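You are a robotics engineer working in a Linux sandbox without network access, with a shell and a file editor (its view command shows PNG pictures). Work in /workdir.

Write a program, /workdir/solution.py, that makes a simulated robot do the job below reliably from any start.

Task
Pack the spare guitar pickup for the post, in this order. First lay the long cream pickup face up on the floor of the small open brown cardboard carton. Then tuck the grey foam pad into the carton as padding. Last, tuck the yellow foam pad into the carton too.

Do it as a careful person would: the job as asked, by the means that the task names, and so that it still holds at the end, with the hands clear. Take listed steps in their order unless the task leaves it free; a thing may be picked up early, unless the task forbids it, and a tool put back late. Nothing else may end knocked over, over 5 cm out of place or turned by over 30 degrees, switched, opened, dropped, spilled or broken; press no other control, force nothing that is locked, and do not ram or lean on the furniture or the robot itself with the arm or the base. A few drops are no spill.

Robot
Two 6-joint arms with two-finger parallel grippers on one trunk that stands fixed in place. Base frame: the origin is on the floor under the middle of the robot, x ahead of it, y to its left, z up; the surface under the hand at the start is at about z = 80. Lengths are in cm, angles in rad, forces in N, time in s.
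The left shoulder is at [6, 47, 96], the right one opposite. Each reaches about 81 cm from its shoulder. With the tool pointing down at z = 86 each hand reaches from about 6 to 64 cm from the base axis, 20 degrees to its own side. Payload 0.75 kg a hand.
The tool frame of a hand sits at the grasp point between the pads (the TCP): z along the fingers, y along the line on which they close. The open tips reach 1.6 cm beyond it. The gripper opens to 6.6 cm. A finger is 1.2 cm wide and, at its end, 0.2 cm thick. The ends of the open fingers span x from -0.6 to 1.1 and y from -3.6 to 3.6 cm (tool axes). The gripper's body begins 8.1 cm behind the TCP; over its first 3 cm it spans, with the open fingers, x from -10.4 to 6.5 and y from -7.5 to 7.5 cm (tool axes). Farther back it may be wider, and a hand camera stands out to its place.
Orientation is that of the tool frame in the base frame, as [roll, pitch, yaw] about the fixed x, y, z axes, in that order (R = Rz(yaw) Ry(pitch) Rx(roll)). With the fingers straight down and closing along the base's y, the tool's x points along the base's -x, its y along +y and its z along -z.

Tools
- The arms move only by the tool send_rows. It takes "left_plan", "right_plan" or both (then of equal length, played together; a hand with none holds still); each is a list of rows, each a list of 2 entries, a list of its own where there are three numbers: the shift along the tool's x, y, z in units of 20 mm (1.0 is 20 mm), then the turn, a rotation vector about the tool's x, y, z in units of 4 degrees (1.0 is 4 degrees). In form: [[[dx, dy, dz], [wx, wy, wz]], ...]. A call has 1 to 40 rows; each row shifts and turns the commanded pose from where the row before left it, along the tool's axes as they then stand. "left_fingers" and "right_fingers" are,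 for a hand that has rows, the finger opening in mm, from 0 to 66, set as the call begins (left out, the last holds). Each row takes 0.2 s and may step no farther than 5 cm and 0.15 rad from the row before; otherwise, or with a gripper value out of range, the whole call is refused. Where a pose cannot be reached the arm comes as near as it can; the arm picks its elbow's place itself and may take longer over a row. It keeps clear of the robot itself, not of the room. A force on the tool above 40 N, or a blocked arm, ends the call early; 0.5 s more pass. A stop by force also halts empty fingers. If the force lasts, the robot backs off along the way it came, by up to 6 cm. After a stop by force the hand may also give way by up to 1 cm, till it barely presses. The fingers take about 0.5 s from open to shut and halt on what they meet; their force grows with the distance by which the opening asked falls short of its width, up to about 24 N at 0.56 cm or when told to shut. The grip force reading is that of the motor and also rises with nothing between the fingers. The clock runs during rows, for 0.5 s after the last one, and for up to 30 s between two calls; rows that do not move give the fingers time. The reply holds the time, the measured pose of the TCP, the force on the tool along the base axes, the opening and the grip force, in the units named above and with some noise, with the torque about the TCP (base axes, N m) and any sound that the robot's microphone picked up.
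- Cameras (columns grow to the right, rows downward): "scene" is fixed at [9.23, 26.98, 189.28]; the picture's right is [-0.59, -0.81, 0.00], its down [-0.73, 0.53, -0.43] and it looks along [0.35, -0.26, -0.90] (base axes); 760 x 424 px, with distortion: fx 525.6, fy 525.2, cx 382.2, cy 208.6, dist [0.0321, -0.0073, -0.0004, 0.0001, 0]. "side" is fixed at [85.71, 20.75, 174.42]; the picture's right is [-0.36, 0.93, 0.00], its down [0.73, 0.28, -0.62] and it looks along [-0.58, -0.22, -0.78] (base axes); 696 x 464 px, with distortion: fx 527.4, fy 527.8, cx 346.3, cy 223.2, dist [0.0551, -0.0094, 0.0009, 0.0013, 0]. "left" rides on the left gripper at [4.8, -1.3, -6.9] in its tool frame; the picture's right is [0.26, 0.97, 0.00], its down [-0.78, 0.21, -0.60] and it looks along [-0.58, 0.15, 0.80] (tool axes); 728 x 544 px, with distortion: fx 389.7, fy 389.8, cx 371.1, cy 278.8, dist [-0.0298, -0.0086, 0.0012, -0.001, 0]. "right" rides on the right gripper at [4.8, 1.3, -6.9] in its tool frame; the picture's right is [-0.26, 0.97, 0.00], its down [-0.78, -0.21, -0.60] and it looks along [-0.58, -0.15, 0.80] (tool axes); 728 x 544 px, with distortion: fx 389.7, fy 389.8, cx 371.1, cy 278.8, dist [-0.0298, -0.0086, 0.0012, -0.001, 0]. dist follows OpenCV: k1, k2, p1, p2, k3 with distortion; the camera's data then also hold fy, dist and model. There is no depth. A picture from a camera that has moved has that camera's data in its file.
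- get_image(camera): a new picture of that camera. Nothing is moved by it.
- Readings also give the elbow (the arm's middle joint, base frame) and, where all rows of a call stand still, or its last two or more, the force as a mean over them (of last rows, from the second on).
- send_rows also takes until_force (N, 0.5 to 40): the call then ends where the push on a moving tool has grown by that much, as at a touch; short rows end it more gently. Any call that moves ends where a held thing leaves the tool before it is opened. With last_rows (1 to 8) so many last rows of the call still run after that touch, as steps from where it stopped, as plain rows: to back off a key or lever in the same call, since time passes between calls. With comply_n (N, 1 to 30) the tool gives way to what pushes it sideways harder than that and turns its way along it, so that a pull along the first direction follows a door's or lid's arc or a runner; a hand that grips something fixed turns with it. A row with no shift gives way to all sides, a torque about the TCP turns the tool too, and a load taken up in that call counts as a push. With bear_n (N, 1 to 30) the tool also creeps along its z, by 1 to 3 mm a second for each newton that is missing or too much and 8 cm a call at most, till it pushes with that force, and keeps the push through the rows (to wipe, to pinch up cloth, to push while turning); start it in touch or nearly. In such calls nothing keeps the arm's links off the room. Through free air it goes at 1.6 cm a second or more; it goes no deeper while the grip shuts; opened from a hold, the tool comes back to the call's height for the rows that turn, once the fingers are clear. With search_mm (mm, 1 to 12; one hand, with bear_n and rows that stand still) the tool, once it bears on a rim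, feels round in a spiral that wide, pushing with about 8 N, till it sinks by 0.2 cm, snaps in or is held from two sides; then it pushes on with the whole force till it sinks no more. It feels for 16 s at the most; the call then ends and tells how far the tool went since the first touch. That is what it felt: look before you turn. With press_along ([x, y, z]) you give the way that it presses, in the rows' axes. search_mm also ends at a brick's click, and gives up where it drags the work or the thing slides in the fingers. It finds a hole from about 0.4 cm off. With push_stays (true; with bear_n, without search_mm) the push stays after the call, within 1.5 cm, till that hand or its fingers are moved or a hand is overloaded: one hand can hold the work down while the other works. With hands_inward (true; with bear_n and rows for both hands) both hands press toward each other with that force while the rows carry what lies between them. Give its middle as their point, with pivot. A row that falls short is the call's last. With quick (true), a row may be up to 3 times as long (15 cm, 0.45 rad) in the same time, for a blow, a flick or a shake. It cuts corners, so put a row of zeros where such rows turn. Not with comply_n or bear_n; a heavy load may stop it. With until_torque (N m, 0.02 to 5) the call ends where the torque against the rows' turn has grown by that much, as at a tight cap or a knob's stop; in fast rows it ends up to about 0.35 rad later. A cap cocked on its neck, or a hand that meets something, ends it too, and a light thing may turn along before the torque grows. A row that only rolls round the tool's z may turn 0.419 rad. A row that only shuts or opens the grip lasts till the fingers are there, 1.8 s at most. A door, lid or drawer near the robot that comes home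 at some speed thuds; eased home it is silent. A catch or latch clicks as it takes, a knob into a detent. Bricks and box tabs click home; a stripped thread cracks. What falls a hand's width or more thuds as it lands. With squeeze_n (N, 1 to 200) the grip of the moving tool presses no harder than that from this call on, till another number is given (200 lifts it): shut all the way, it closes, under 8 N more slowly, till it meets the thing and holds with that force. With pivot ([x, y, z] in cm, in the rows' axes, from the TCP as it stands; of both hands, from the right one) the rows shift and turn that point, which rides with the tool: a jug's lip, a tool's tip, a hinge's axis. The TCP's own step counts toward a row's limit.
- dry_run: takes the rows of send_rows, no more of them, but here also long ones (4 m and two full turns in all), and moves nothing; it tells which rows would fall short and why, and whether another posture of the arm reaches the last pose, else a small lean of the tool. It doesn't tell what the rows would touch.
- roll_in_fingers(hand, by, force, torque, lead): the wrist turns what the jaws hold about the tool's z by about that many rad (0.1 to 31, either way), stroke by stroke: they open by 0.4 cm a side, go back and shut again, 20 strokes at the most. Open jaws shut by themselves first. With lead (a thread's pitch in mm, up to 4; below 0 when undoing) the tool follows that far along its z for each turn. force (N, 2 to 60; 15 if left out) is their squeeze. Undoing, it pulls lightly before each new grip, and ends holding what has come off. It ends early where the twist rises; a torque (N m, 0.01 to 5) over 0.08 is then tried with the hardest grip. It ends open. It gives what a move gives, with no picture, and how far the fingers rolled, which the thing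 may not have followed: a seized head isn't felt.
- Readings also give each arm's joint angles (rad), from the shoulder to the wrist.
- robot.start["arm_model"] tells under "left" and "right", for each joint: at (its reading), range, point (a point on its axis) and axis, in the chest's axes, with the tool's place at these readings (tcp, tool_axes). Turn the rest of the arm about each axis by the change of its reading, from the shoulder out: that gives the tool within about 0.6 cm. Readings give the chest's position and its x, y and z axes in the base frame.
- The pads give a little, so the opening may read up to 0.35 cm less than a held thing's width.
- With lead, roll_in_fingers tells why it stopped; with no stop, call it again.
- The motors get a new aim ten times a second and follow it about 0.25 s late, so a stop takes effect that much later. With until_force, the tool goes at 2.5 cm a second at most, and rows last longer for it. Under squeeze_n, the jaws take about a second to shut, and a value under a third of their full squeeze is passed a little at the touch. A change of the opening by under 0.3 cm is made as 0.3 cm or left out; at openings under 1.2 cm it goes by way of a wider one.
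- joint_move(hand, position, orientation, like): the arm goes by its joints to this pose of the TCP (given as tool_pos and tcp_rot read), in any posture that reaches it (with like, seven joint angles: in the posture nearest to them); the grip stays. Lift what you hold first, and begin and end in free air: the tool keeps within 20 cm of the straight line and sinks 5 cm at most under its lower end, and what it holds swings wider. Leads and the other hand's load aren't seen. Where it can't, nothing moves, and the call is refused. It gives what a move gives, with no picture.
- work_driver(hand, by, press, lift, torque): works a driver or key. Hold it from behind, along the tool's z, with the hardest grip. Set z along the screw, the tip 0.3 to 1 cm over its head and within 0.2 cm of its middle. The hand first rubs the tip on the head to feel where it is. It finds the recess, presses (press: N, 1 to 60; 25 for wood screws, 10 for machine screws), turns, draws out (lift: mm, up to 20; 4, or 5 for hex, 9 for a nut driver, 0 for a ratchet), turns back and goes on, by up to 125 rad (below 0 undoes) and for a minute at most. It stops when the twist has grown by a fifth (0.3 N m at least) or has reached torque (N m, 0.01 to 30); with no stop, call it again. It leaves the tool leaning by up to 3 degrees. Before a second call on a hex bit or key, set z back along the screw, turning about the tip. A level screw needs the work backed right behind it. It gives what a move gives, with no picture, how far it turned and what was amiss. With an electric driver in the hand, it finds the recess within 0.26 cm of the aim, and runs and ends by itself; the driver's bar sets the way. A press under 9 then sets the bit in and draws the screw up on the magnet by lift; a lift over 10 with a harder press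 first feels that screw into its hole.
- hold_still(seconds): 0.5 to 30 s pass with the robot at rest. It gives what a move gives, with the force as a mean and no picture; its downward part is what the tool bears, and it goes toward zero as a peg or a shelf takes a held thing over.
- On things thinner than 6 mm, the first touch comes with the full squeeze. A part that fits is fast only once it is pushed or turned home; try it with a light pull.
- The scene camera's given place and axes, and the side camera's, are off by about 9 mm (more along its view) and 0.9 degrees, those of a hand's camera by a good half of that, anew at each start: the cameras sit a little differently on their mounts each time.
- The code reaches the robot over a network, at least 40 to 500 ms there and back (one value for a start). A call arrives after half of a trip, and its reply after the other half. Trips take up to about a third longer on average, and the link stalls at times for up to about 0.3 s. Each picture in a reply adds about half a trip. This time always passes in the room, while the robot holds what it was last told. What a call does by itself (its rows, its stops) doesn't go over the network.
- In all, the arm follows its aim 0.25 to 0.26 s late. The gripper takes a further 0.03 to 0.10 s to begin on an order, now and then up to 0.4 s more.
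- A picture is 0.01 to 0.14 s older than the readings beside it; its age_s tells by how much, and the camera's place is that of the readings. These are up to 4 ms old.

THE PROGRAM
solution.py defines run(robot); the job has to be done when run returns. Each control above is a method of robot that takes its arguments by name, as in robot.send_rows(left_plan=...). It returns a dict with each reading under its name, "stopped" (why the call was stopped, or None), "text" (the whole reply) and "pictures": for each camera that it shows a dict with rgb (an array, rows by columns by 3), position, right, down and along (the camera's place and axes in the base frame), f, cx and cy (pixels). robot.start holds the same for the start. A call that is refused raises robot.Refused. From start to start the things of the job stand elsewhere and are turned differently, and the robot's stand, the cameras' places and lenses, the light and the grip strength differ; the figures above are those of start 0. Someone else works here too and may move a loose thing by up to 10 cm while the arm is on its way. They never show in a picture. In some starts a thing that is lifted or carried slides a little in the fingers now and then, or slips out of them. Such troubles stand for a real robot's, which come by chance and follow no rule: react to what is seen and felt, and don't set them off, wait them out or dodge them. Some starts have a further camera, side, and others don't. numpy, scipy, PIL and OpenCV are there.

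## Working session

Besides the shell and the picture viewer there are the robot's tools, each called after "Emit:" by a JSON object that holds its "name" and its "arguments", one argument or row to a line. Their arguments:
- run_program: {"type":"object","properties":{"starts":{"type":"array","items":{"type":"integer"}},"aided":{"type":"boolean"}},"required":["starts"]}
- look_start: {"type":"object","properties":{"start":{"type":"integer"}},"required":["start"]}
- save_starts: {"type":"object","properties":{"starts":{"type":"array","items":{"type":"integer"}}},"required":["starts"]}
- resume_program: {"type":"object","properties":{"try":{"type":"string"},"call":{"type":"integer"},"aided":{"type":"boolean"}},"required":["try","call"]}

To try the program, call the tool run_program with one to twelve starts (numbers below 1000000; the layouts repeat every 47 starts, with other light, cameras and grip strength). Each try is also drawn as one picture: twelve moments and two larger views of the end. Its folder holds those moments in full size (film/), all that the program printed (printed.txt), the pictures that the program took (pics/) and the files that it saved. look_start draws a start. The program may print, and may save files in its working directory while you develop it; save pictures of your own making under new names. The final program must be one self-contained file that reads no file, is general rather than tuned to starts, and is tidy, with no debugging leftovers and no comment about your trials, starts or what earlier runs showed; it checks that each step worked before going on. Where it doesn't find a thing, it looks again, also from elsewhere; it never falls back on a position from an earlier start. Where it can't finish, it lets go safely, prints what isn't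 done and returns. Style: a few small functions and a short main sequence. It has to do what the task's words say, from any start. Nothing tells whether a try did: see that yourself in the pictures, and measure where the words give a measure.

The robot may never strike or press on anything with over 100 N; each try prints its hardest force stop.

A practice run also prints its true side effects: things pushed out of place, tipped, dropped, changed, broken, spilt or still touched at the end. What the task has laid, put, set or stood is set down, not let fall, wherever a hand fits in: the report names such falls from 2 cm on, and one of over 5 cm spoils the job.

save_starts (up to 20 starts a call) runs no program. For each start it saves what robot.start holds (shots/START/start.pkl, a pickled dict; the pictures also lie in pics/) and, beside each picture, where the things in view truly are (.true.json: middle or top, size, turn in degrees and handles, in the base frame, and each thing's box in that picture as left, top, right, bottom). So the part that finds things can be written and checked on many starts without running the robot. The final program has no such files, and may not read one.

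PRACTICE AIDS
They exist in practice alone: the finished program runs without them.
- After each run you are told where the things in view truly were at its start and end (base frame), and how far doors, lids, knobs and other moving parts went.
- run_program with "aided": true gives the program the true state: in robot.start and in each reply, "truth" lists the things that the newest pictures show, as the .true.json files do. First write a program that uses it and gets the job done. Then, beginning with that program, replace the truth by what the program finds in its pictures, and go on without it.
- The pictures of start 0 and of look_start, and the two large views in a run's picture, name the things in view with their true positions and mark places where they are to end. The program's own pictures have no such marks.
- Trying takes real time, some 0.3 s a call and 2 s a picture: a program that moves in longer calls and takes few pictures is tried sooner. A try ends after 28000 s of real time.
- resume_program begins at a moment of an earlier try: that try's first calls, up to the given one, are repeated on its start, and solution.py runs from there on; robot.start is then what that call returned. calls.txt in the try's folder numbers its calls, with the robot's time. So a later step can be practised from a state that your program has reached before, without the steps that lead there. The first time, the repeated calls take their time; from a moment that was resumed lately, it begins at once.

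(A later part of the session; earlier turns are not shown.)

View /tmp/m1.png

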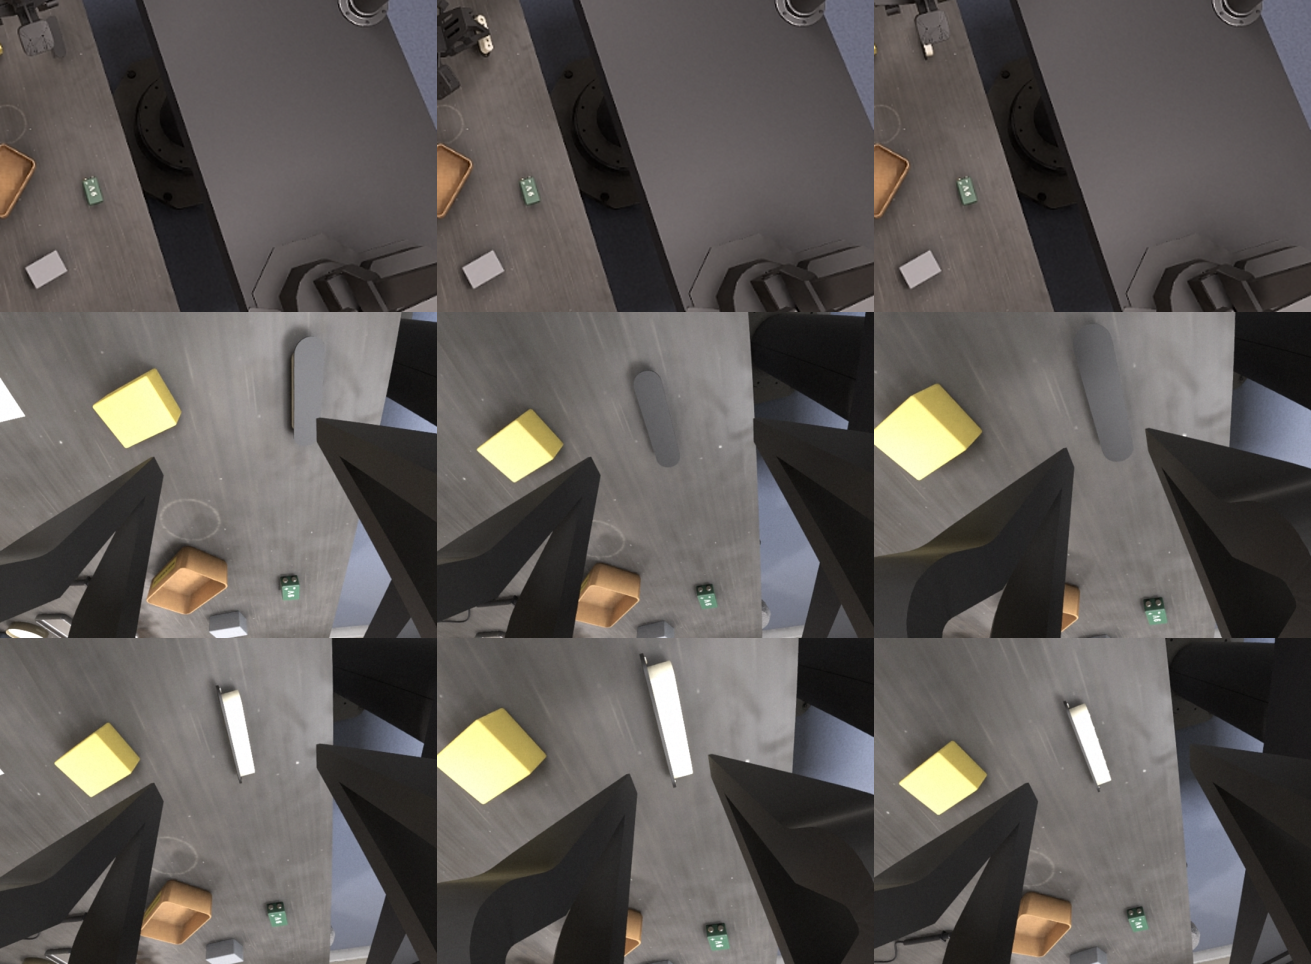

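```bash
cd /workdir/dev; for s in 16 4 5; do echo "## $s"; sed -n '/put_in yellow/,/== press/p' ../runs/011_start$s/log.txt | grep "pic o\| to \|hover c" | sed 's/TRUTH carton \[[^]]*\]//; s/| pick.*| yell/| yell/; s/F \[[^]]*\]//' | cut -c1-150 | tail -n +5; done
```

```text
## 16
#91 t113    r to [54.06  0.77 86.29] err [ 0.16 -0.15 -0.36] rot 0.4 tilt 38  o 3.49 2.1
#92 t113    fit hover carton [54.7  -2.37 80.09] yaw 100 tilt 0.4 e0.00 s1.00 seen0.23
#93 t115    r to [54.12  0.53 84.48] err [0.07 0.06 0.29] rot 0.1 tilt 38  o 3.5 2.5
#94 t116    r to [54.57  0.82 84.03] err [-0.09  0.04  0.1 ] rot 0.3 tilt 38  o 3.5 2.4
#95 t117    r to [54.57  0.82 82.88] err [0.03 0.13 0.31] rot 0.2 tilt 38  o 3.5 2.6
#96 t117    pic o 3.5  100 z81.8 | yell [ 2.74 -0.58] z82.8 yaw-2 top84.6 
#97 t119    r to [54.6   0.94 83.19] err [ 0.04 -0.    0.03] rot 0.3 tilt 38  o 4.67 0.0
#98 t119    pic o 4.67  100 z82.1 | yell [ 2.74 -0.58] z83.3 yaw-3 top85.3 
#100 t122    r to [54.5   0.6  83.75] err [-0.05  0.2  -0.15] rot 0.1 tilt 38  o 5.17 0.0
#101 t122    pic o 5.17  99 z82.1 | yell [ 2.78 -0.34] z84.0 yaw1 top86.0 
#103 t125    r to [54.29  0.22 84.04] err [-0.1   0.02 -0.35] rot 0.1 tilt 38  o 5.19 0.1
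#104 t125    pic o 5.19  101 z82.2 | yell [ 2.87 -0.46] z83.9 yaw-2 top86.0 
#106 t127    r to [54.3  -0.21 84.22] err [-0.05 -0.05 -0.24] rot 0.3 tilt 38  o 5.54 0.1
#107 t127    pic o 5.54  110 z81.8 | yell [ 2.77 -0.58] z83.7 yaw-7 top85.9 
#108 t129    r to [54.25 -0.26 87.  ] err [ 0.05 -0.07 -0.26] rot 0.3 tilt 38  o 5.54 0.0
#109 t132    r to [53.45 -8.9  88.66] err [-0.11 -0.04  0.01] rot 0.3 tilt 32  o 6.6 0.1
## 4
#113 t144    l to [48.57 13.45 84.13] err [-0.13 -0.03 -0.36] rot 0.3 tilt 14  o 3.63 2.7
#114 t145    l to [49.1  13.54 83.68] err [ 0.11 -0.1   0.14] rot 0.2 tilt 14  o 3.63 2.3
#115 t147    l to [49.1  13.54 82.41] err [ 0.16 -0.01  0.18] rot 0.2 tilt 14  o 3.63 2.1
#116 t147    pic o 3.63  -63 z81.8 | yell [ 3.09 -0.56] z82.6 yaw-1 top84.3 
#117 t148    l to [49.09 13.43 82.6 ] err [-0.17  0.01 -0.16] rot 0.6 tilt 14  o 5.02 0.3
#118 t148    pic o 5.02  -65 z81.8 | yell [ 3.07 -0.67] z82.7 yaw3 top84.4 
#119 t150    l to [48.81 13.38 82.94] err [ 0.1  -0.13  0.37] rot 0.4 tilt 14  o 5.34 0.0
#120 t150    pic o 5.34  -64 z81.8 | yell [ 3.17 -0.79] z83.0 yaw2 top85.0 
#121 t152    l to [48.9  13.25 87.  ] err [-0.05 -0.36  0.36] rot 0.9 tilt 14  o 5.34 0.1
#122 t154    l to [45.74 18.07 90.81] err [ 0.13 -0.22  0.43] rot 0.9 tilt 0  o 6.59 0.0
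## 5
#107 t129    r to [42.65  0.14 84.16] err [-0.02  0.07 -0.  ] rot 0.2 tilt 17  o 3.5 2.4
#108 t130    r to [43.19  0.1  83.71] err [-0.08  0.12  0.1 ] rot 0.3 tilt 17  o 3.5 3.0
#109 t131    r to [43.19  0.1  82.44] err [0.12 0.13 0.1 ] rot 0.5 tilt 17  o 3.5 2.5
#110 t131    pic o 3.5  62 z81.8 | yell [ 3.19 -0.46] z82.5 yaw1 top84.3 
#111 t133    r to [43.24  0.27 82.55] err [ 0.13 -0.08 -0.03] rot 0.3 tilt 17  o 4.81 0.5
#112 t133    pic o 4.81  63 z81.8 | yell [ 3.18 -0.74] z82.7 yaw0 top84.4 
#113 t134    r to [43.06  0.24 83.01] err [ 0.12 -0.14 -0.48] rot 0.6 tilt 17  o 5.06 0.1
#114 t134    pic o 5.06  63 z81.8 | yell [ 3.18 -0.74] z82.7 yaw1 top84.5 
#116 t137    r to [42.9   0.04 83.01] err [ 0.07  0.   -0.45] rot 0.4 tilt 17  o 5.06 0.1
#117 t137    pic o 5.06  63 z81.8 | yell [ 3.09 -0.78] z82.7 yaw-2 top84.5 
#119 t140    r to [42.67 -0.07 82.97] err [ 0.06 -0.01 -0.47] rot 0.2 tilt 17  o 5.04 0.0
#120 t140    pic o 5.04  64 z81.8 | yell [ 3.03 -0.75] z82.7 yaw-3 top84.5 
#122 t142    r to [42.52 -0.07 83.1 ] err [-0.03 -0.26 -0.5 ] rot 1.0 tilt 17  o 5.08 0.1
#123 t142    pic o 5.08  64 z81.8 | yell [ 2.94 -0.79] z82.8 yaw-4 top84.5 
#125 t145    r to [42.31 -0.38 83.01] err [ 0.06  0.   -0.46] rot 0.2 tilt 17  o 5.04 0.0
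#126 t145    pic o 5.04  64 z81.8 | yell [ 2.9 -0.7] z82.8 yaw-3 top84.5 
#128 t149    r to [42.32 -0.41 87.  ] err [-0.04 -0.06 -0.69] rot 0.3 tilt 17  o 4.74 1.1
#129 t151    r to [39.59 -5.73 90.37] err [ 0.12  0.06 -0.23] rot 0.4 tilt 10  o 6.6 0.0
```

```bash
cd /workdir/dev; ls; cat mk.sh; wc -l *.py; cat vis.py find.py
```

```text
arm.py
col.py
dbg.py
e1.py
e2.py
e3.py
ed.py
find.py
fing.py
geo.py
holds.py
job.py
kin.py
lay.py
lib0.py
mk.sh
mont.py
old
p1.py
p2.py
p3.py
pics.py
res.py
rp.py
summ.py
t1.py
t2.py
t3.py
t4.py
t5.py
t6.py
t7.py
t8.py
t9.py
vis.py
x1.py
x2.py
xlib.py
cd /workdir/dev; cat vis.py find.py kin.py arm.py job.py $1 > ../solution.py; python3 -c "import sys; sys.path.insert(0,'..'); import solution"; wc -l ../solution.py
  162 arm.py
   27 col.py
   85 dbg.py
   32 e1.py
   22 e2.py
   62 e3.py
    4 ed.py
   76 find.py
   62 fing.py
    8 geo.py
   11 holds.py
  354 job.py
   38 kin.py
   25 lay.py
   32 lib0.py
   11 mont.py
  156 p1.py
   72 p2.py
   27 p3.py
   13 pics.py
   21 res.py
   38 rp.py
    5 summ.py
   26 t1.py
   15 t2.py
   30 t3.py
   17 t4.py
   11 t5.py
   11 t6.py
   17 t7.py
    5 t8.py
   25 t9.py
  233 vis.py
   10 x1.py
   18 x2.py
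   51 xlib.py
 1812 total
from collections import namedtuple
from functools import cached_property

import cv2
import numpy as np
from scipy.ndimage import map_coordinates
from scipy.optimize import least_squares
from scipy.spatial.transform import Rotation

BENCH = 80.0
UP = np.array([0.0, 0.0, 1.0])

# colour: ranges of log brightness, red/green and blue/green against the bench.
# mix, gamma: RGB weights and curve under which the edges stand out; solid: the sides do so too, not only the top.
Shape = namedtuple("Shape", "name length width height radius foot colour mix gamma solid glare", defaults=[0.0])
CARTON = Shape("carton", 11.2, 7.2, 3.6, 1.0, 0.0, ((-0.7, 0.9), (0.13, 0.4), (-0.45, -0.17)), (1.5, 0, -1.5), 1.0, True)
PICKUP = Shape("pickup", 7.05, 1.84, 1.45, 0.91, 0.2, ((0.45, 2), (-0.06, 0.06), (-0.14, 0.04)), (0, 0, 1), 1.0, False)
GREY = Shape("grey pad", 5.97, 3.97, 2.8, 0.2, 0.1, ((0.38, 1), (-0.07, 0.0), (0.01, 0.1)), (0, 0, 1), 1.0, False)
YELLOW = Shape("yellow pad", 4.04, 5.04, 2.8, 0.2, 0.1, ((0.3, 2), (-0.08, 0.08), (-0.6, -0.12)), (-1, 2.5, -1), 0.1, True, 0.7)

# ends, sides: the shares of these edges that were met where they are in view; seen: the share in view.
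Fit = namedtuple("Fit", "pose ends sides seen")


class Trouble(Exception):
    """A step did not come off as planned."""


# ---------------------------------------------------------------- geometry

def pose(at=(0, 0, 0), axes=None):
    T = np.eye(4)
    T[:3, 3] = at
    if axes is not None:
        T[:3, :3] = axes
    return T


def turn(vector):
    return Rotation.from_rotvec(vector).as_matrix()


def turn_of(R):
    return Rotation.from_matrix(R[:3, :3]).as_rotvec()


def flat(at, yaw):
    return pose(at, turn(UP * yaw))


def yaw_of(T):
    return np.arctan2(T[1, 0], T[0, 0])


def tilt_of(T):
    return np.arccos(np.clip(T[2, 2], -1, 1))


def carry(T, points):
    return np.asarray(points, float) @ T[:3, :3].T + T[:3, 3]


def inv(T):
    return np.linalg.inv(T)


def length(v):
    return float(np.linalg.norm(v))


def apart(A, B):
    return length(A[:2, 3] - B[:2, 3])


def wrapped(angle, period=2 * np.pi):
    return (angle + period / 2) % period - period / 2


def aligned(T, like):
    """A symmetric thing's pose, laid level and with its ends named as in another pose."""
    return flat(T[:3, 3], yaw_of(like) + wrapped(yaw_of(T) - yaw_of(like), np.pi))


def nudged(T, x):
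    """T shifted and turned, both in its own axes."""
    return T @ pose(x[:3], turn(x[3:]))


def outline(shape, count=120):
    """Evenly spaced points on the foot of a shape and their outward normals."""
    a = np.linspace(0, 2 * np.pi, 64, endpoint=False) + np.pi / 64
    normal = np.c_[np.cos(a), np.sin(a)]
    ring = np.sign(normal) * (np.array([shape.length, shape.width]) / 2 - shape.radius) + shape.radius * normal
    ring = np.vstack([ring, ring[:1]])
    run = np.r_[0, np.cumsum(np.linalg.norm(np.diff(ring, axis=0), axis=1))]
    s = (np.arange(count) + 0.5) * run[-1] / count
    side = np.diff(ring, axis=0)[np.searchsorted(run, s) - 1]
    side /= np.linalg.norm(side, axis=1)[:, None]
    zero = np.zeros(count)
    return np.c_[np.interp(s, run, ring[:, 0]), np.interp(s, run, ring[:, 1]), zero], np.c_[side[:, 1], -side[:, 0], zero]


# ---------------------------------------------------------------- pictures

class View:
    """A picture, its camera's pose and the pixels that hide what lies behind them."""

    def __init__(self, picture, place=None):
        self.lens = picture
        self.place = place
        if place is None:
            axes = np.array([picture["right"], picture["down"], picture["along"]]).T
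            self.place = pose(picture["position"], Rotation.from_matrix(axes).as_matrix())
        self.rgb = cv2.GaussianBlur(picture["rgb"].astype(np.float32), (0, 0), 0.8)
        self.hidden = np.zeros(self.rgb.shape[:2], np.uint8)

    def project(self, points, place=None):
        place = self.place if place is None else place
        q = (points - place[:3, 3]) @ place[:3, :3]
        depth = np.maximum(q[..., 2], 0.3)
        x, y = q[..., 0] / depth, q[..., 1] / depth
        k1, k2, p1, p2, k3 = self.lens.get("dist", [0] * 5)
        r = np.minimum(x * x + y * y, 2.0)
        gain = 1 + r * (k1 + r * (k2 + r * k3))
        u = x * gain + 2 * p1 * x * y + p2 * (r + 2 * x * x)
        v = y * gain + 2 * p2 * x * y + p1 * (r + 2 * y * y)
        f = self.lens["f"]
        return np.stack([f * u + self.lens["cx"], self.lens.get("fy", f) * v + self.lens["cy"]], -1)

    def shows(self, pixels):
        return sample(self.hidden, pixels, order=0, mode="constant", cval=1) == 0

    def hide(self, points, margin):
        hull = cv2.convexHull(self.project(points).clip(-9000, 9000).astype(np.int32))
        cv2.fillConvexPoly(self.hidden, hull, 1)
        cv2.polylines(self.hidden, [hull], True, 1, 2 * margin)

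    @cached_property
    def bench(self):
        pixels = self.rgb[::6, ::6][self.hidden[::6, ::6] == 0] + 1
        plain = pixels[(pixels.max(1) < 1.3 * pixels.min(1)) & (abs(pixels[:, 1] - 120) < 60)]
        return np.median(plain, 0) if len(plain) > 50 else np.full(3, 115.0)

    def contrast(self, shape):
        burnt = ((self.rgb.min(2, keepdims=True) - 235) / 15).clip(0, 1)
        light = self.rgb * (1 + shape.glare * burnt) / self.bench + 0.05
        return (light ** shape.gamma / shape.gamma @ shape.mix).astype(np.float32)


def sample(image, pixels, order=1, mode="nearest", cval=0):
    return map_coordinates(image, [pixels[..., 1], pixels[..., 0]], order=order, mode=mode, cval=cval)


def find_edges(view, image, pixels, ahead, outside, reach):
    """Along each normal, the nearby place where the image falls most steeply outward."""
    normal = (ahead - pixels)[:, ::-1] * [1, -1]
    normal *= np.sign(((outside - pixels) * normal).sum(1))[:, None]
    normal /= np.linalg.norm(normal, axis=1)[:, None] + 1e-12
    steps = np.arange(-reach - 1.5, reach + 1.6, 0.5)
    line = pixels[:, None] + normal[:, None] * steps[:, None]
    values, seen = sample(image, line), view.shows(line)
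    fall = (values[:, :-6] - values[:, 6:]) * (seen[:, :-6] & seen[:, 6:])
    best = (fall * (1 - 0.5 * (steps[3:-3] / reach) ** 2)).argmax(1)
    seen = view.shows(pixels + 2 * normal) & view.shows(pixels - 2 * normal)
    return pixels + normal * steps[3:-3][best][:, None], normal, seen, fall[np.arange(len(best)), best]


def fit_shape(view, shape, guess, reaches, lean=0.06, lift=0.6, shift=3.0):
    """Moves a shape from a guess onto its edges in the picture; lean, lift and shift are how far off the guess may be."""
    image, x = view.contrast(shape), np.zeros(6)
    spread = np.array([shift, shift, lift, lean, lean, 0.5])
    ring, normal = outline(shape)
    for reach in reaches:
        T = nudged(guess, x)
        facing = ((carry(inv(T), view.place[:3, 3]) - ring) * normal).sum(1) > 0
        levels = [ring + UP * shape.height, ring + UP * np.where(facing, shape.foot, shape.height)[:, None]]
        points, other = levels[::-1] if shape.solid else levels
        pixels = [view.project(carry(T, points + 0.01 * d)) for d in (0, np.cross(UP, normal), normal)]
        edges, across, seen, fall = find_edges(view, image, *pixels, reach)

        def off(T, points):
            return ((view.project(carry(T, points)) - edges) * across).sum(1)

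        def misses(x):
            miss = off(nudged(guess, x), points)[seen & (fall > 0.1)] / max(1.7, reach / 3.5)
            return np.r_[np.sign(miss) * np.sqrt(np.log1p(miss ** 2)) * min(1, 7 / reach), x / spread]

        if reach < 10:
            points = np.where((abs(off(T, other)) < abs(off(T, points)))[:, None], other, points)
        x = least_squares(misses, x, max_nfev=15).x
    met = seen & (fall > 0.1) & (abs(off(nudged(guess, x), points)) < 2.2)
    ends = abs(normal[:, 0]) > 0.7
    return Fit(nudged(guess, x), *[met[part].sum() / max(seen[part].sum(), 5) for part in (ends, ~ends)], seen.mean())


# ---------------------------------------------------------------- fingers

# Corners of the +y finger of a shut gripper, in tool axes: outer ridge, tip and far inner edge.
FINGER_EDGES = np.array([[[1.467, 1.463, -1.4], [0.835, 0.229, 1.6]],
                         [[0.835, 0.05, 1.6], [-0.154, 0.05, 1.6]],
                         [[-0.154, 0.044, 1.6], [-1.747, 0.472, -3.0]]])
FINGER_BODY = np.array([[0.835, 0.0, 1.6], [0.835, 0.23, 1.6], [-0.154, 0.0, 1.6], [-0.154, 0.23, 1.6],
                        [2.2, 0.6, -4.8], [2.2, 2.9, -4.8], [-2.4, 0.6, -4.8], [-2.4, 2.9, -4.8]])


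def finger(points, opening, sign):
    return (points + [0, opening / 2, 0]) * [1, sign, 1]


def fit_mount(view, opening):
    """The hand camera's true place in the tool frame, from the outline of the open fingers."""
    t = np.linspace(0.1, 0.9, 12)[:, None, None]
    a, b = FINGER_EDGES[:, 0], FINGER_EDGES[:, 1]
    along, inner = (a + (b - a) * t).reshape(-1, 3), np.array([0.2, 0.5, -0.5])
    points = np.vstack([finger(along, opening, s) for s in (1, -1)])
    ahead = np.vstack([finger((a + (b - a) * (t + 0.001)).reshape(-1, 3), opening, s) for s in (1, -1)])
    outside = np.vstack([finger(along + 0.01 * (along - inner), opening, s) for s in (1, -1)])
    image = -np.log(view.rgb.max(2).clip(25, 110))
    normal = find_edges(view, image, *[view.project(p) for p in (points, ahead, outside)], 4)[1]
    shifts = np.stack(np.meshgrid(*[np.arange(-2, 2.01, 0.125)] * 3), -1).reshape(-1, 3)
    pixels, soft = view.project(points - shifts[:, None]), cv2.GaussianBlur(image, (0, 0), 3)
    score = (sample(soft, pixels - 7 * normal) - sample(soft, pixels + 7 * normal)).clip(-0.5, 0.5).mean(1)
    guess, x = pose(shifts[score.argmax()]) @ view.place, np.zeros(6)
    for reach in (16, 10, 6, 4):
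        pixels = [view.project(p, nudged(guess, x)) for p in (points, ahead, outside)]
        edges, across, seen, fall = find_edges(view, image, *pixels, reach)

        def misses(x):
            miss = ((view.project(points, nudged(guess, x)) - edges) * across).sum(1)
            return np.r_[miss[seen & (fall > 0.12)], x[3:] / 0.01]

        x = least_squares(misses, x, loss="soft_l1").x
    return nudged(guess, x), (abs(misses(x)[:-3]) < 1).sum() / len(points)


# ---------------------------------------------------------------- finding

CELL = 0.25
PLAIN = ((-0.3, 0.35), (-0.06, 0.06), (-0.08, 0.08))
MAP = np.stack(np.meshgrid(np.arange(16, 70, CELL), np.arange(-62, 62, CELL), indexing="ij"), -1)


def likeness(view, colour):
    """How well each pixel suits a colour; a channel that is burnt out may stand for any brighter value."""
    burnt = np.moveaxis(view.rgb > 240, -1, 0) * (colour[0][0] > -0.3)
    least = r, g, b = np.moveaxis(np.log((view.rgb + 1) / view.bench), -1, 0)
    R, G, B = least + burnt
    like = 1 - 0.25 * burnt.all(0)
    for (low, high), under, over, blur in zip(colour, (G, R - g, B - g), (g, r - G, b - G), (0.2, 0.07, 0.08)):
        like = like * (1 - np.maximum(low - under, over - high) / blur).clip(0, 1)
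    return (like * (view.hidden == 0)).astype(np.float32)


def from_above(view, image, height):
    pixels = view.project(np.dstack([MAP, np.full(MAP.shape[:2], BENCH + height)]))
    return cv2.remap(image, pixels.clip(-9, 9000).astype(np.float32), None, cv2.INTER_LINEAR)


def overlay(plan, shape, yaw, inner, outer):
    """At every place of the map, the mean over a band that follows a shape's outline."""
    steps = np.arange(-34, 35) * CELL
    local = abs(np.stack(np.meshgrid(steps, steps, indexing="ij"), -1) @ turn(UP * yaw)[:2, :2])
    local -= np.array([shape.length, shape.width]) / 2 - shape.radius
    out = np.linalg.norm(local.clip(0), axis=-1) + local.max(-1).clip(None, 0) - shape.radius
    band = ((out > inner) & (out < outer)).astype(np.float32)
    return cv2.filter2D(plan, -1, band / band.sum(), borderType=cv2.BORDER_CONSTANT)


def candidates(view, shape, foot=0.0):
    """The likeliest places of a shape in a picture, as (score, pose)."""
    like = likeness(view, shape.colour)
    top = from_above(view, like, foot + shape.height)
    body, rim = (np.minimum(top, from_above(view, like, 0)), -0.7) if shape is CARTON else (top, -9)
    yaws = np.arange(0, np.pi, np.pi / 24)
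    scores = np.array([overlay(top, shape, a, rim, 0) - 1.5 * overlay(body, shape, a, 0.4, 1.5) for a in yaws])
    best, found = scores.max(0) - 0.04 * (abs(MAP[..., 0] - 40) - 15).clip(0), []
    for _ in range(3):
        i, j = np.unravel_index(best.argmax(), best.shape)
        found.append((best[i, j], flat([*MAP[i, j], BENCH + foot], yaws[scores[:, i, j].argmax()])))
        best[np.linalg.norm(MAP - MAP[i, j], axis=-1) < 0.7 * max(shape.length, shape.width)] = -1
    return found


def coloured(view, shape, T):
    """The share of a shape's top that shows its colour."""
    ring = outline(shape, 40)[0]
    rings = [ring * share for share in ((0.96,) if shape is CARTON else (0.5, 0.8))]
    pixels = view.project(carry(T, np.vstack(rings) + UP * shape.height))
    seen = view.shows(pixels)
    return sample(likeness(view, shape.colour), pixels[seen]).sum() / max(seen.sum(), 5)


def recognise(view, shape, guess, need=0.65, tint=0.3, radius=20, **options):
    """A shape's best fit near a guess or, failing that, elsewhere in the picture; None if there is none."""
    def guesses():
        yield guess, (12, 7, 4)
        yield guess, (40, 28, 20, 12, 7, 4)
        for score, T in candidates(view, shape, guess[2, 3] - BENCH):
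            if score > 0.3 and apart(T, guess) < radius:
                yield aligned(T, guess), (28, 20, 12, 7, 4)

    best = None
    for T, reaches in guesses():
        fit = fit_shape(view, shape, T, reaches, **options)
        if min(fit.ends, fit.sides) > need and coloured(view, shape, fit.pose) >= tint:
            best, need = fit, min(fit.ends, fit.sides)
            if need > 0.85:
                break
    return best
```

```bash
cd /workdir/dev; cat kin.py arm.py
```

```text
# ---------------------------------------------------------------- arms

DOWN = np.diag([-1.0, 1.0, -1.0])
JOINTS = [0, 1, 3, 4, 5, 6]


class Chain:
    """Forward and inverse kinematics of one arm."""

    def __init__(self, start, side):
        model = start["arm_model"][side]
        chest = pose(start["chest position"], np.array(start["chest axes"]).T)
        self.at, self.range, points, axes = (np.array(model[k])[JOINTS] for k in ("at", "range", "point", "axis"))
        self.points, self.axes = carry(chest, points), axes @ chest[:3, :3].T
        self.axes /= np.linalg.norm(self.axes, axis=1)[:, None]
        self.tool = chest @ pose(model["tcp"], Rotation.from_matrix(np.array(model["tool_axes"]).T).as_matrix())
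        self.shoulder = self.points[1]

    def forward(self, q):
        T, points, axes = np.eye(4), [], []
        for point, axis, R in zip(self.points, self.axes, turn(self.axes * (q - self.at)[:, None])):
            points.append(carry(T, point))
            axes.append(T[:3, :3] @ axis)
            T = T @ pose(point - R @ point, R)
        T = T @ self.tool
        return T, np.c_[np.cross(axes, T[:3, 3] - points), axes].T

    def inverse(self, goal, q):
        for _ in range(40):
            T, J = self.forward(q)
            miss = np.r_[goal[:3, 3] - T[:3, 3], turn_of(goal[:3, :3] @ T[:3, :3].T)]
            if length(miss * [1, 1, 1, 20, 20, 20]) < 0.002:
                break
            step = np.linalg.solve(J.T @ J + 1e-3 * np.eye(6), J.T @ miss)
            q = q + step / max(1.0, abs(step).max() / 0.3)
        return q


TIP = np.array([0.34, 0.0, 1.6])
WIDE = 6.6
REACH = 58.5
NEVER = 1000.0


def hand(frame, tips, lean):
    """Tool pose with the fingertips at a point of a frame, leaning toward the camera's side and the frame's y."""
    return frame @ pose(tips, turn([-lean[1], 0, 0]) @ turn([0, -lean[0], 0]) @ DOWN) @ pose(-TIP)


def backward(lean):
    """The way back along the fingers, per unit of height."""
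    axis = hand(np.eye(4), [0, 0, 0], lean)[:3, 2]
    return axis / axis[2]


def vantage(lean, aside=0.0, distance=9.0):
    """Where the fingertips stand, from a thing on the bench, for the hand's camera to see all of it."""
    tips = 2 * UP + hand(np.eye(4), [0, 0, 0], lean)[:3, :3] @ [2.5, aside, -distance]
    return tips + backward(lean) * max(8.5 - tips[2], 0)


LEANS = np.radians([(pitch, roll) for pitch in range(0, 41, 2) for roll in range(-30, 31, 2)])
WRISTS = np.array([carry(hand(np.eye(4), [0, 0, 0], lean), [0, 0, -20]) for lean in LEANS])


class Arm:
    """One arm, steered by its readings and by what its camera shows."""

    def __init__(self, robot, side):
        self.robot, self.side = robot, side
        self.chain = Chain(robot.start, side)
        self.droop = np.zeros(3)
        self.lag = np.array([[-3, -20, -5, -3, -3, -3], [3, 3, 5, 3, 3, 3]]) / 1000
        self.held = self.in_hand = self.taken = None
        self.parked = self.calibrated = self.levelled = False
        self.read(robot.start)
        self.command = self.reading
        self.mount = inv(self.reading) @ View(robot.start["pictures"][side]).place

    def read(self, reply):
        axes = Rotation.from_euler("xyz", reply[self.side + "_tcp_rot"]).as_matrix()
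        self.reading = pose(reply[self.side + "_tool_pos"], axes)
        self.joints = self.chain.inverse(self.reading, np.array(reply[self.side + "_joint angles"])[JOINTS])
        self.opening = reply[self.side + "_opening"]
        self.gripping = self.opening > 1 and reply[self.side + "_gripper_force"] > 0.55

    def bearing(self, T):
        d = T[:3, 3] - self.chain.shoulder
        return np.arctan2(d[1], d[0])

    def bend(self, T):
        """The turn from the orientation read to the true one, which swings round with the waist."""
        return turn(turn(UP * self.bearing(T)) @ self.droop)

    @property
    def at(self):
        return pose(self.reading[:3, 3], self.bend(self.reading) @ self.reading[:3, :3])

    def lean(self, frame, tips, wanted=(0, 0)):
        """The lean nearest to a wanted one with which the fingertips reach a point, and what it costs."""
        far = np.linalg.norm(carry(frame, WRISTS + tips) - self.chain.shoulder, axis=1) > REACH
        twist = abs(wrapped(yaw_of(frame) - self.bearing(frame)))
        costs = (((LEANS - wanted) / [0.2, 0.12]) ** 2).sum(1) + 0.1 * twist ** 2 + NEVER * (far | (twist > 2.7))
        return costs.min(), LEANS[costs.argmin()]

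    def best_grip(self, T, pitch):
        """Cost, frame and lean for taking a thing from the better of its two ends."""
        frames = [T, T @ flat([0, 0, 0], np.pi)]
        options = [(*self.lean(frame, [0, 0, 3], (pitch, 0)), frame) for frame in frames]
        return min(options, key=lambda option: option[0])

    def split(self, T):
        """An orientation as a lean and a yaw, the yaw within the wrist's range about the arm's bearing."""
        axis = np.cross(-UP, T[:3, 2])
        lean = axis * np.arccos(np.clip(-T[2, 2], -1, 1)) / max(length(axis), 1e-9)
        return np.r_[lean, wrapped(yaw_of(turn(-lean) @ T[:3, :3] @ DOWN) - self.bearing(T)) + self.bearing(T)]

    def between(self, A, B, share):
        x = self.split(A) * (1 - share) + self.split(B) * share
        return pose(A[:3, 3] * (1 - share) + B[:3, 3] * share, turn(x[:3]) @ turn(UP * x[3]) @ DOWN)

    def send(self, command, speed, opening=None, rest=1):
        """Runs the commanded pose along a line."""
        sweep = length(self.split(command) - self.split(self.command))
        count = int(max(length(command[:3, 3] - self.command[:3, 3]) / (0.2 * speed), sweep / 0.11)) + 1
        path = [self.between(self.command, command, k / count) for k in range(count + 1)] + [command] * rest
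        fingers = {} if opening is None else {self.side + "_fingers": float(np.clip(10 * opening, 0, 66))}
        self.parked = False
        for first in range(0, len(path) - 1, 40):
            part = path[first:first + 41]
            steps = [inv(a) @ b for a, b in zip(part, part[1:])]
            rows = [[(s[:3, 3] / 2).tolist(), (np.degrees(turn_of(s)) / 4).tolist()] for s in steps]
            reply = self.robot.send_rows(**{self.side + "_plan": rows}, **fingers)
            self.read(reply)
            self.command = self.reading if reply["stopped"] else part[-1]
            if reply["stopped"]:
                raise Trouble(f"the {self.side} arm stopped: {reply['stopped']}")

    def move(self, goal, opening=None, touching=False):
        """Goes to a pose, leading each joint by the lag that friction gave it in that direction before."""
        goal = pose(goal[:3, 3], self.bend(goal).T @ goal[:3, :3])
        near = length(goal[:3, 3] - self.reading[:3, 3]) < 9 and length(self.split(goal) - self.split(self.reading)) < 0.4
        before = self.joints
        for share in () if near else (0.3, 0.6, 0.9):
            before = self.chain.inverse(self.between(self.reading, goal, share), before)
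        target = self.chain.inverse(goal, before)
        way, moving = (target > before).astype(int), abs(target - before) > 0.001
        strain = self.chain.inverse(self.command, self.joints) - self.joints
        aim = target + np.where(moving, self.lag[way, range(6)], strain)
        q0 = self.joints
        self.send(self.chain.forward(aim)[0], 3 if touching else 6 if near else 15, opening)
        MOVES.append((self.side, q0, before, target, aim, self.joints, near, touching, self.held is not None, self.reading[:3, 3], self.chain.forward(self.joints)[1]))
        if near and not touching:
            self.lag[way[moving], np.flatnonzero(moving)] = (aim - self.joints)[moving].clip(-0.06, 0.06)

    def go(self, frame, tips, lean, within=np.inf, **options):
        """Brings the fingertips to a point of a frame, leaning further where the reach asks for it."""
        cost, lean = self.lean(frame, tips, lean)
        if cost >= NEVER:
            raise Trouble(f"the {self.side} arm cannot reach far enough")
        self.move(hand(frame, tips, lean), **options)
        for _ in range(2):
            if length(carry(self.at, TIP) - carry(frame, tips)) > within:
                self.move(hand(frame, tips + 1.5 * backward(lean), lean))
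                self.move(hand(frame, tips, lean), **options)

    def rise(self, height, **options):
        """Lifts the fingertips straight up to a height over the bench."""
        self.move(pose(UP * max(BENCH + height - carry(self.at, TIP)[2], 0)) @ self.at, **options)

    def fingers(self, opening):
        self.send(self.command, 1.0, opening, rest=2)

    def park(self):
        if not self.parked:
            sign = np.sign(self.chain.shoulder[1])
            if carry(self.at, TIP)[2] < BENCH + 7:
                self.rise(8)
            self.go(flat(self.chain.shoulder * [1, 1, 0] + [18, 3 * sign, BENCH], -0.45 * sign), [0, 0, 20], (0, 0), opening=WIDE)
            self.parked = True

    def look(self):
        picture = self.robot.get_image(camera=self.side)["pictures"][self.side]
        if not self.calibrated and self.opening > WIDE - 0.2:
            mount, found = fit_mount(View(picture, self.mount), self.opening)
            if found > 0.7:
                self.mount, self.calibrated = mount, True
        view = View(picture, self.at @ self.mount)
        for sign in (1, -1):
            view.hide(carry(self.at, finger(FINGER_BODY, self.opening, sign)), 4)
        return view

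    def level(self, view, T):
        """Corrects the hand's lean, and the view, by a thing that lies flat; returns that thing's pose as then seen."""
        in_hand = inv(self.at) @ T
        self.droop = self.droop + 0.8 * turn(-UP * self.bearing(self.reading)) @ np.cross(T[:3, 2], UP)
        view.place, self.levelled = self.at @ self.mount, True
        return self.at @ in_hand
```

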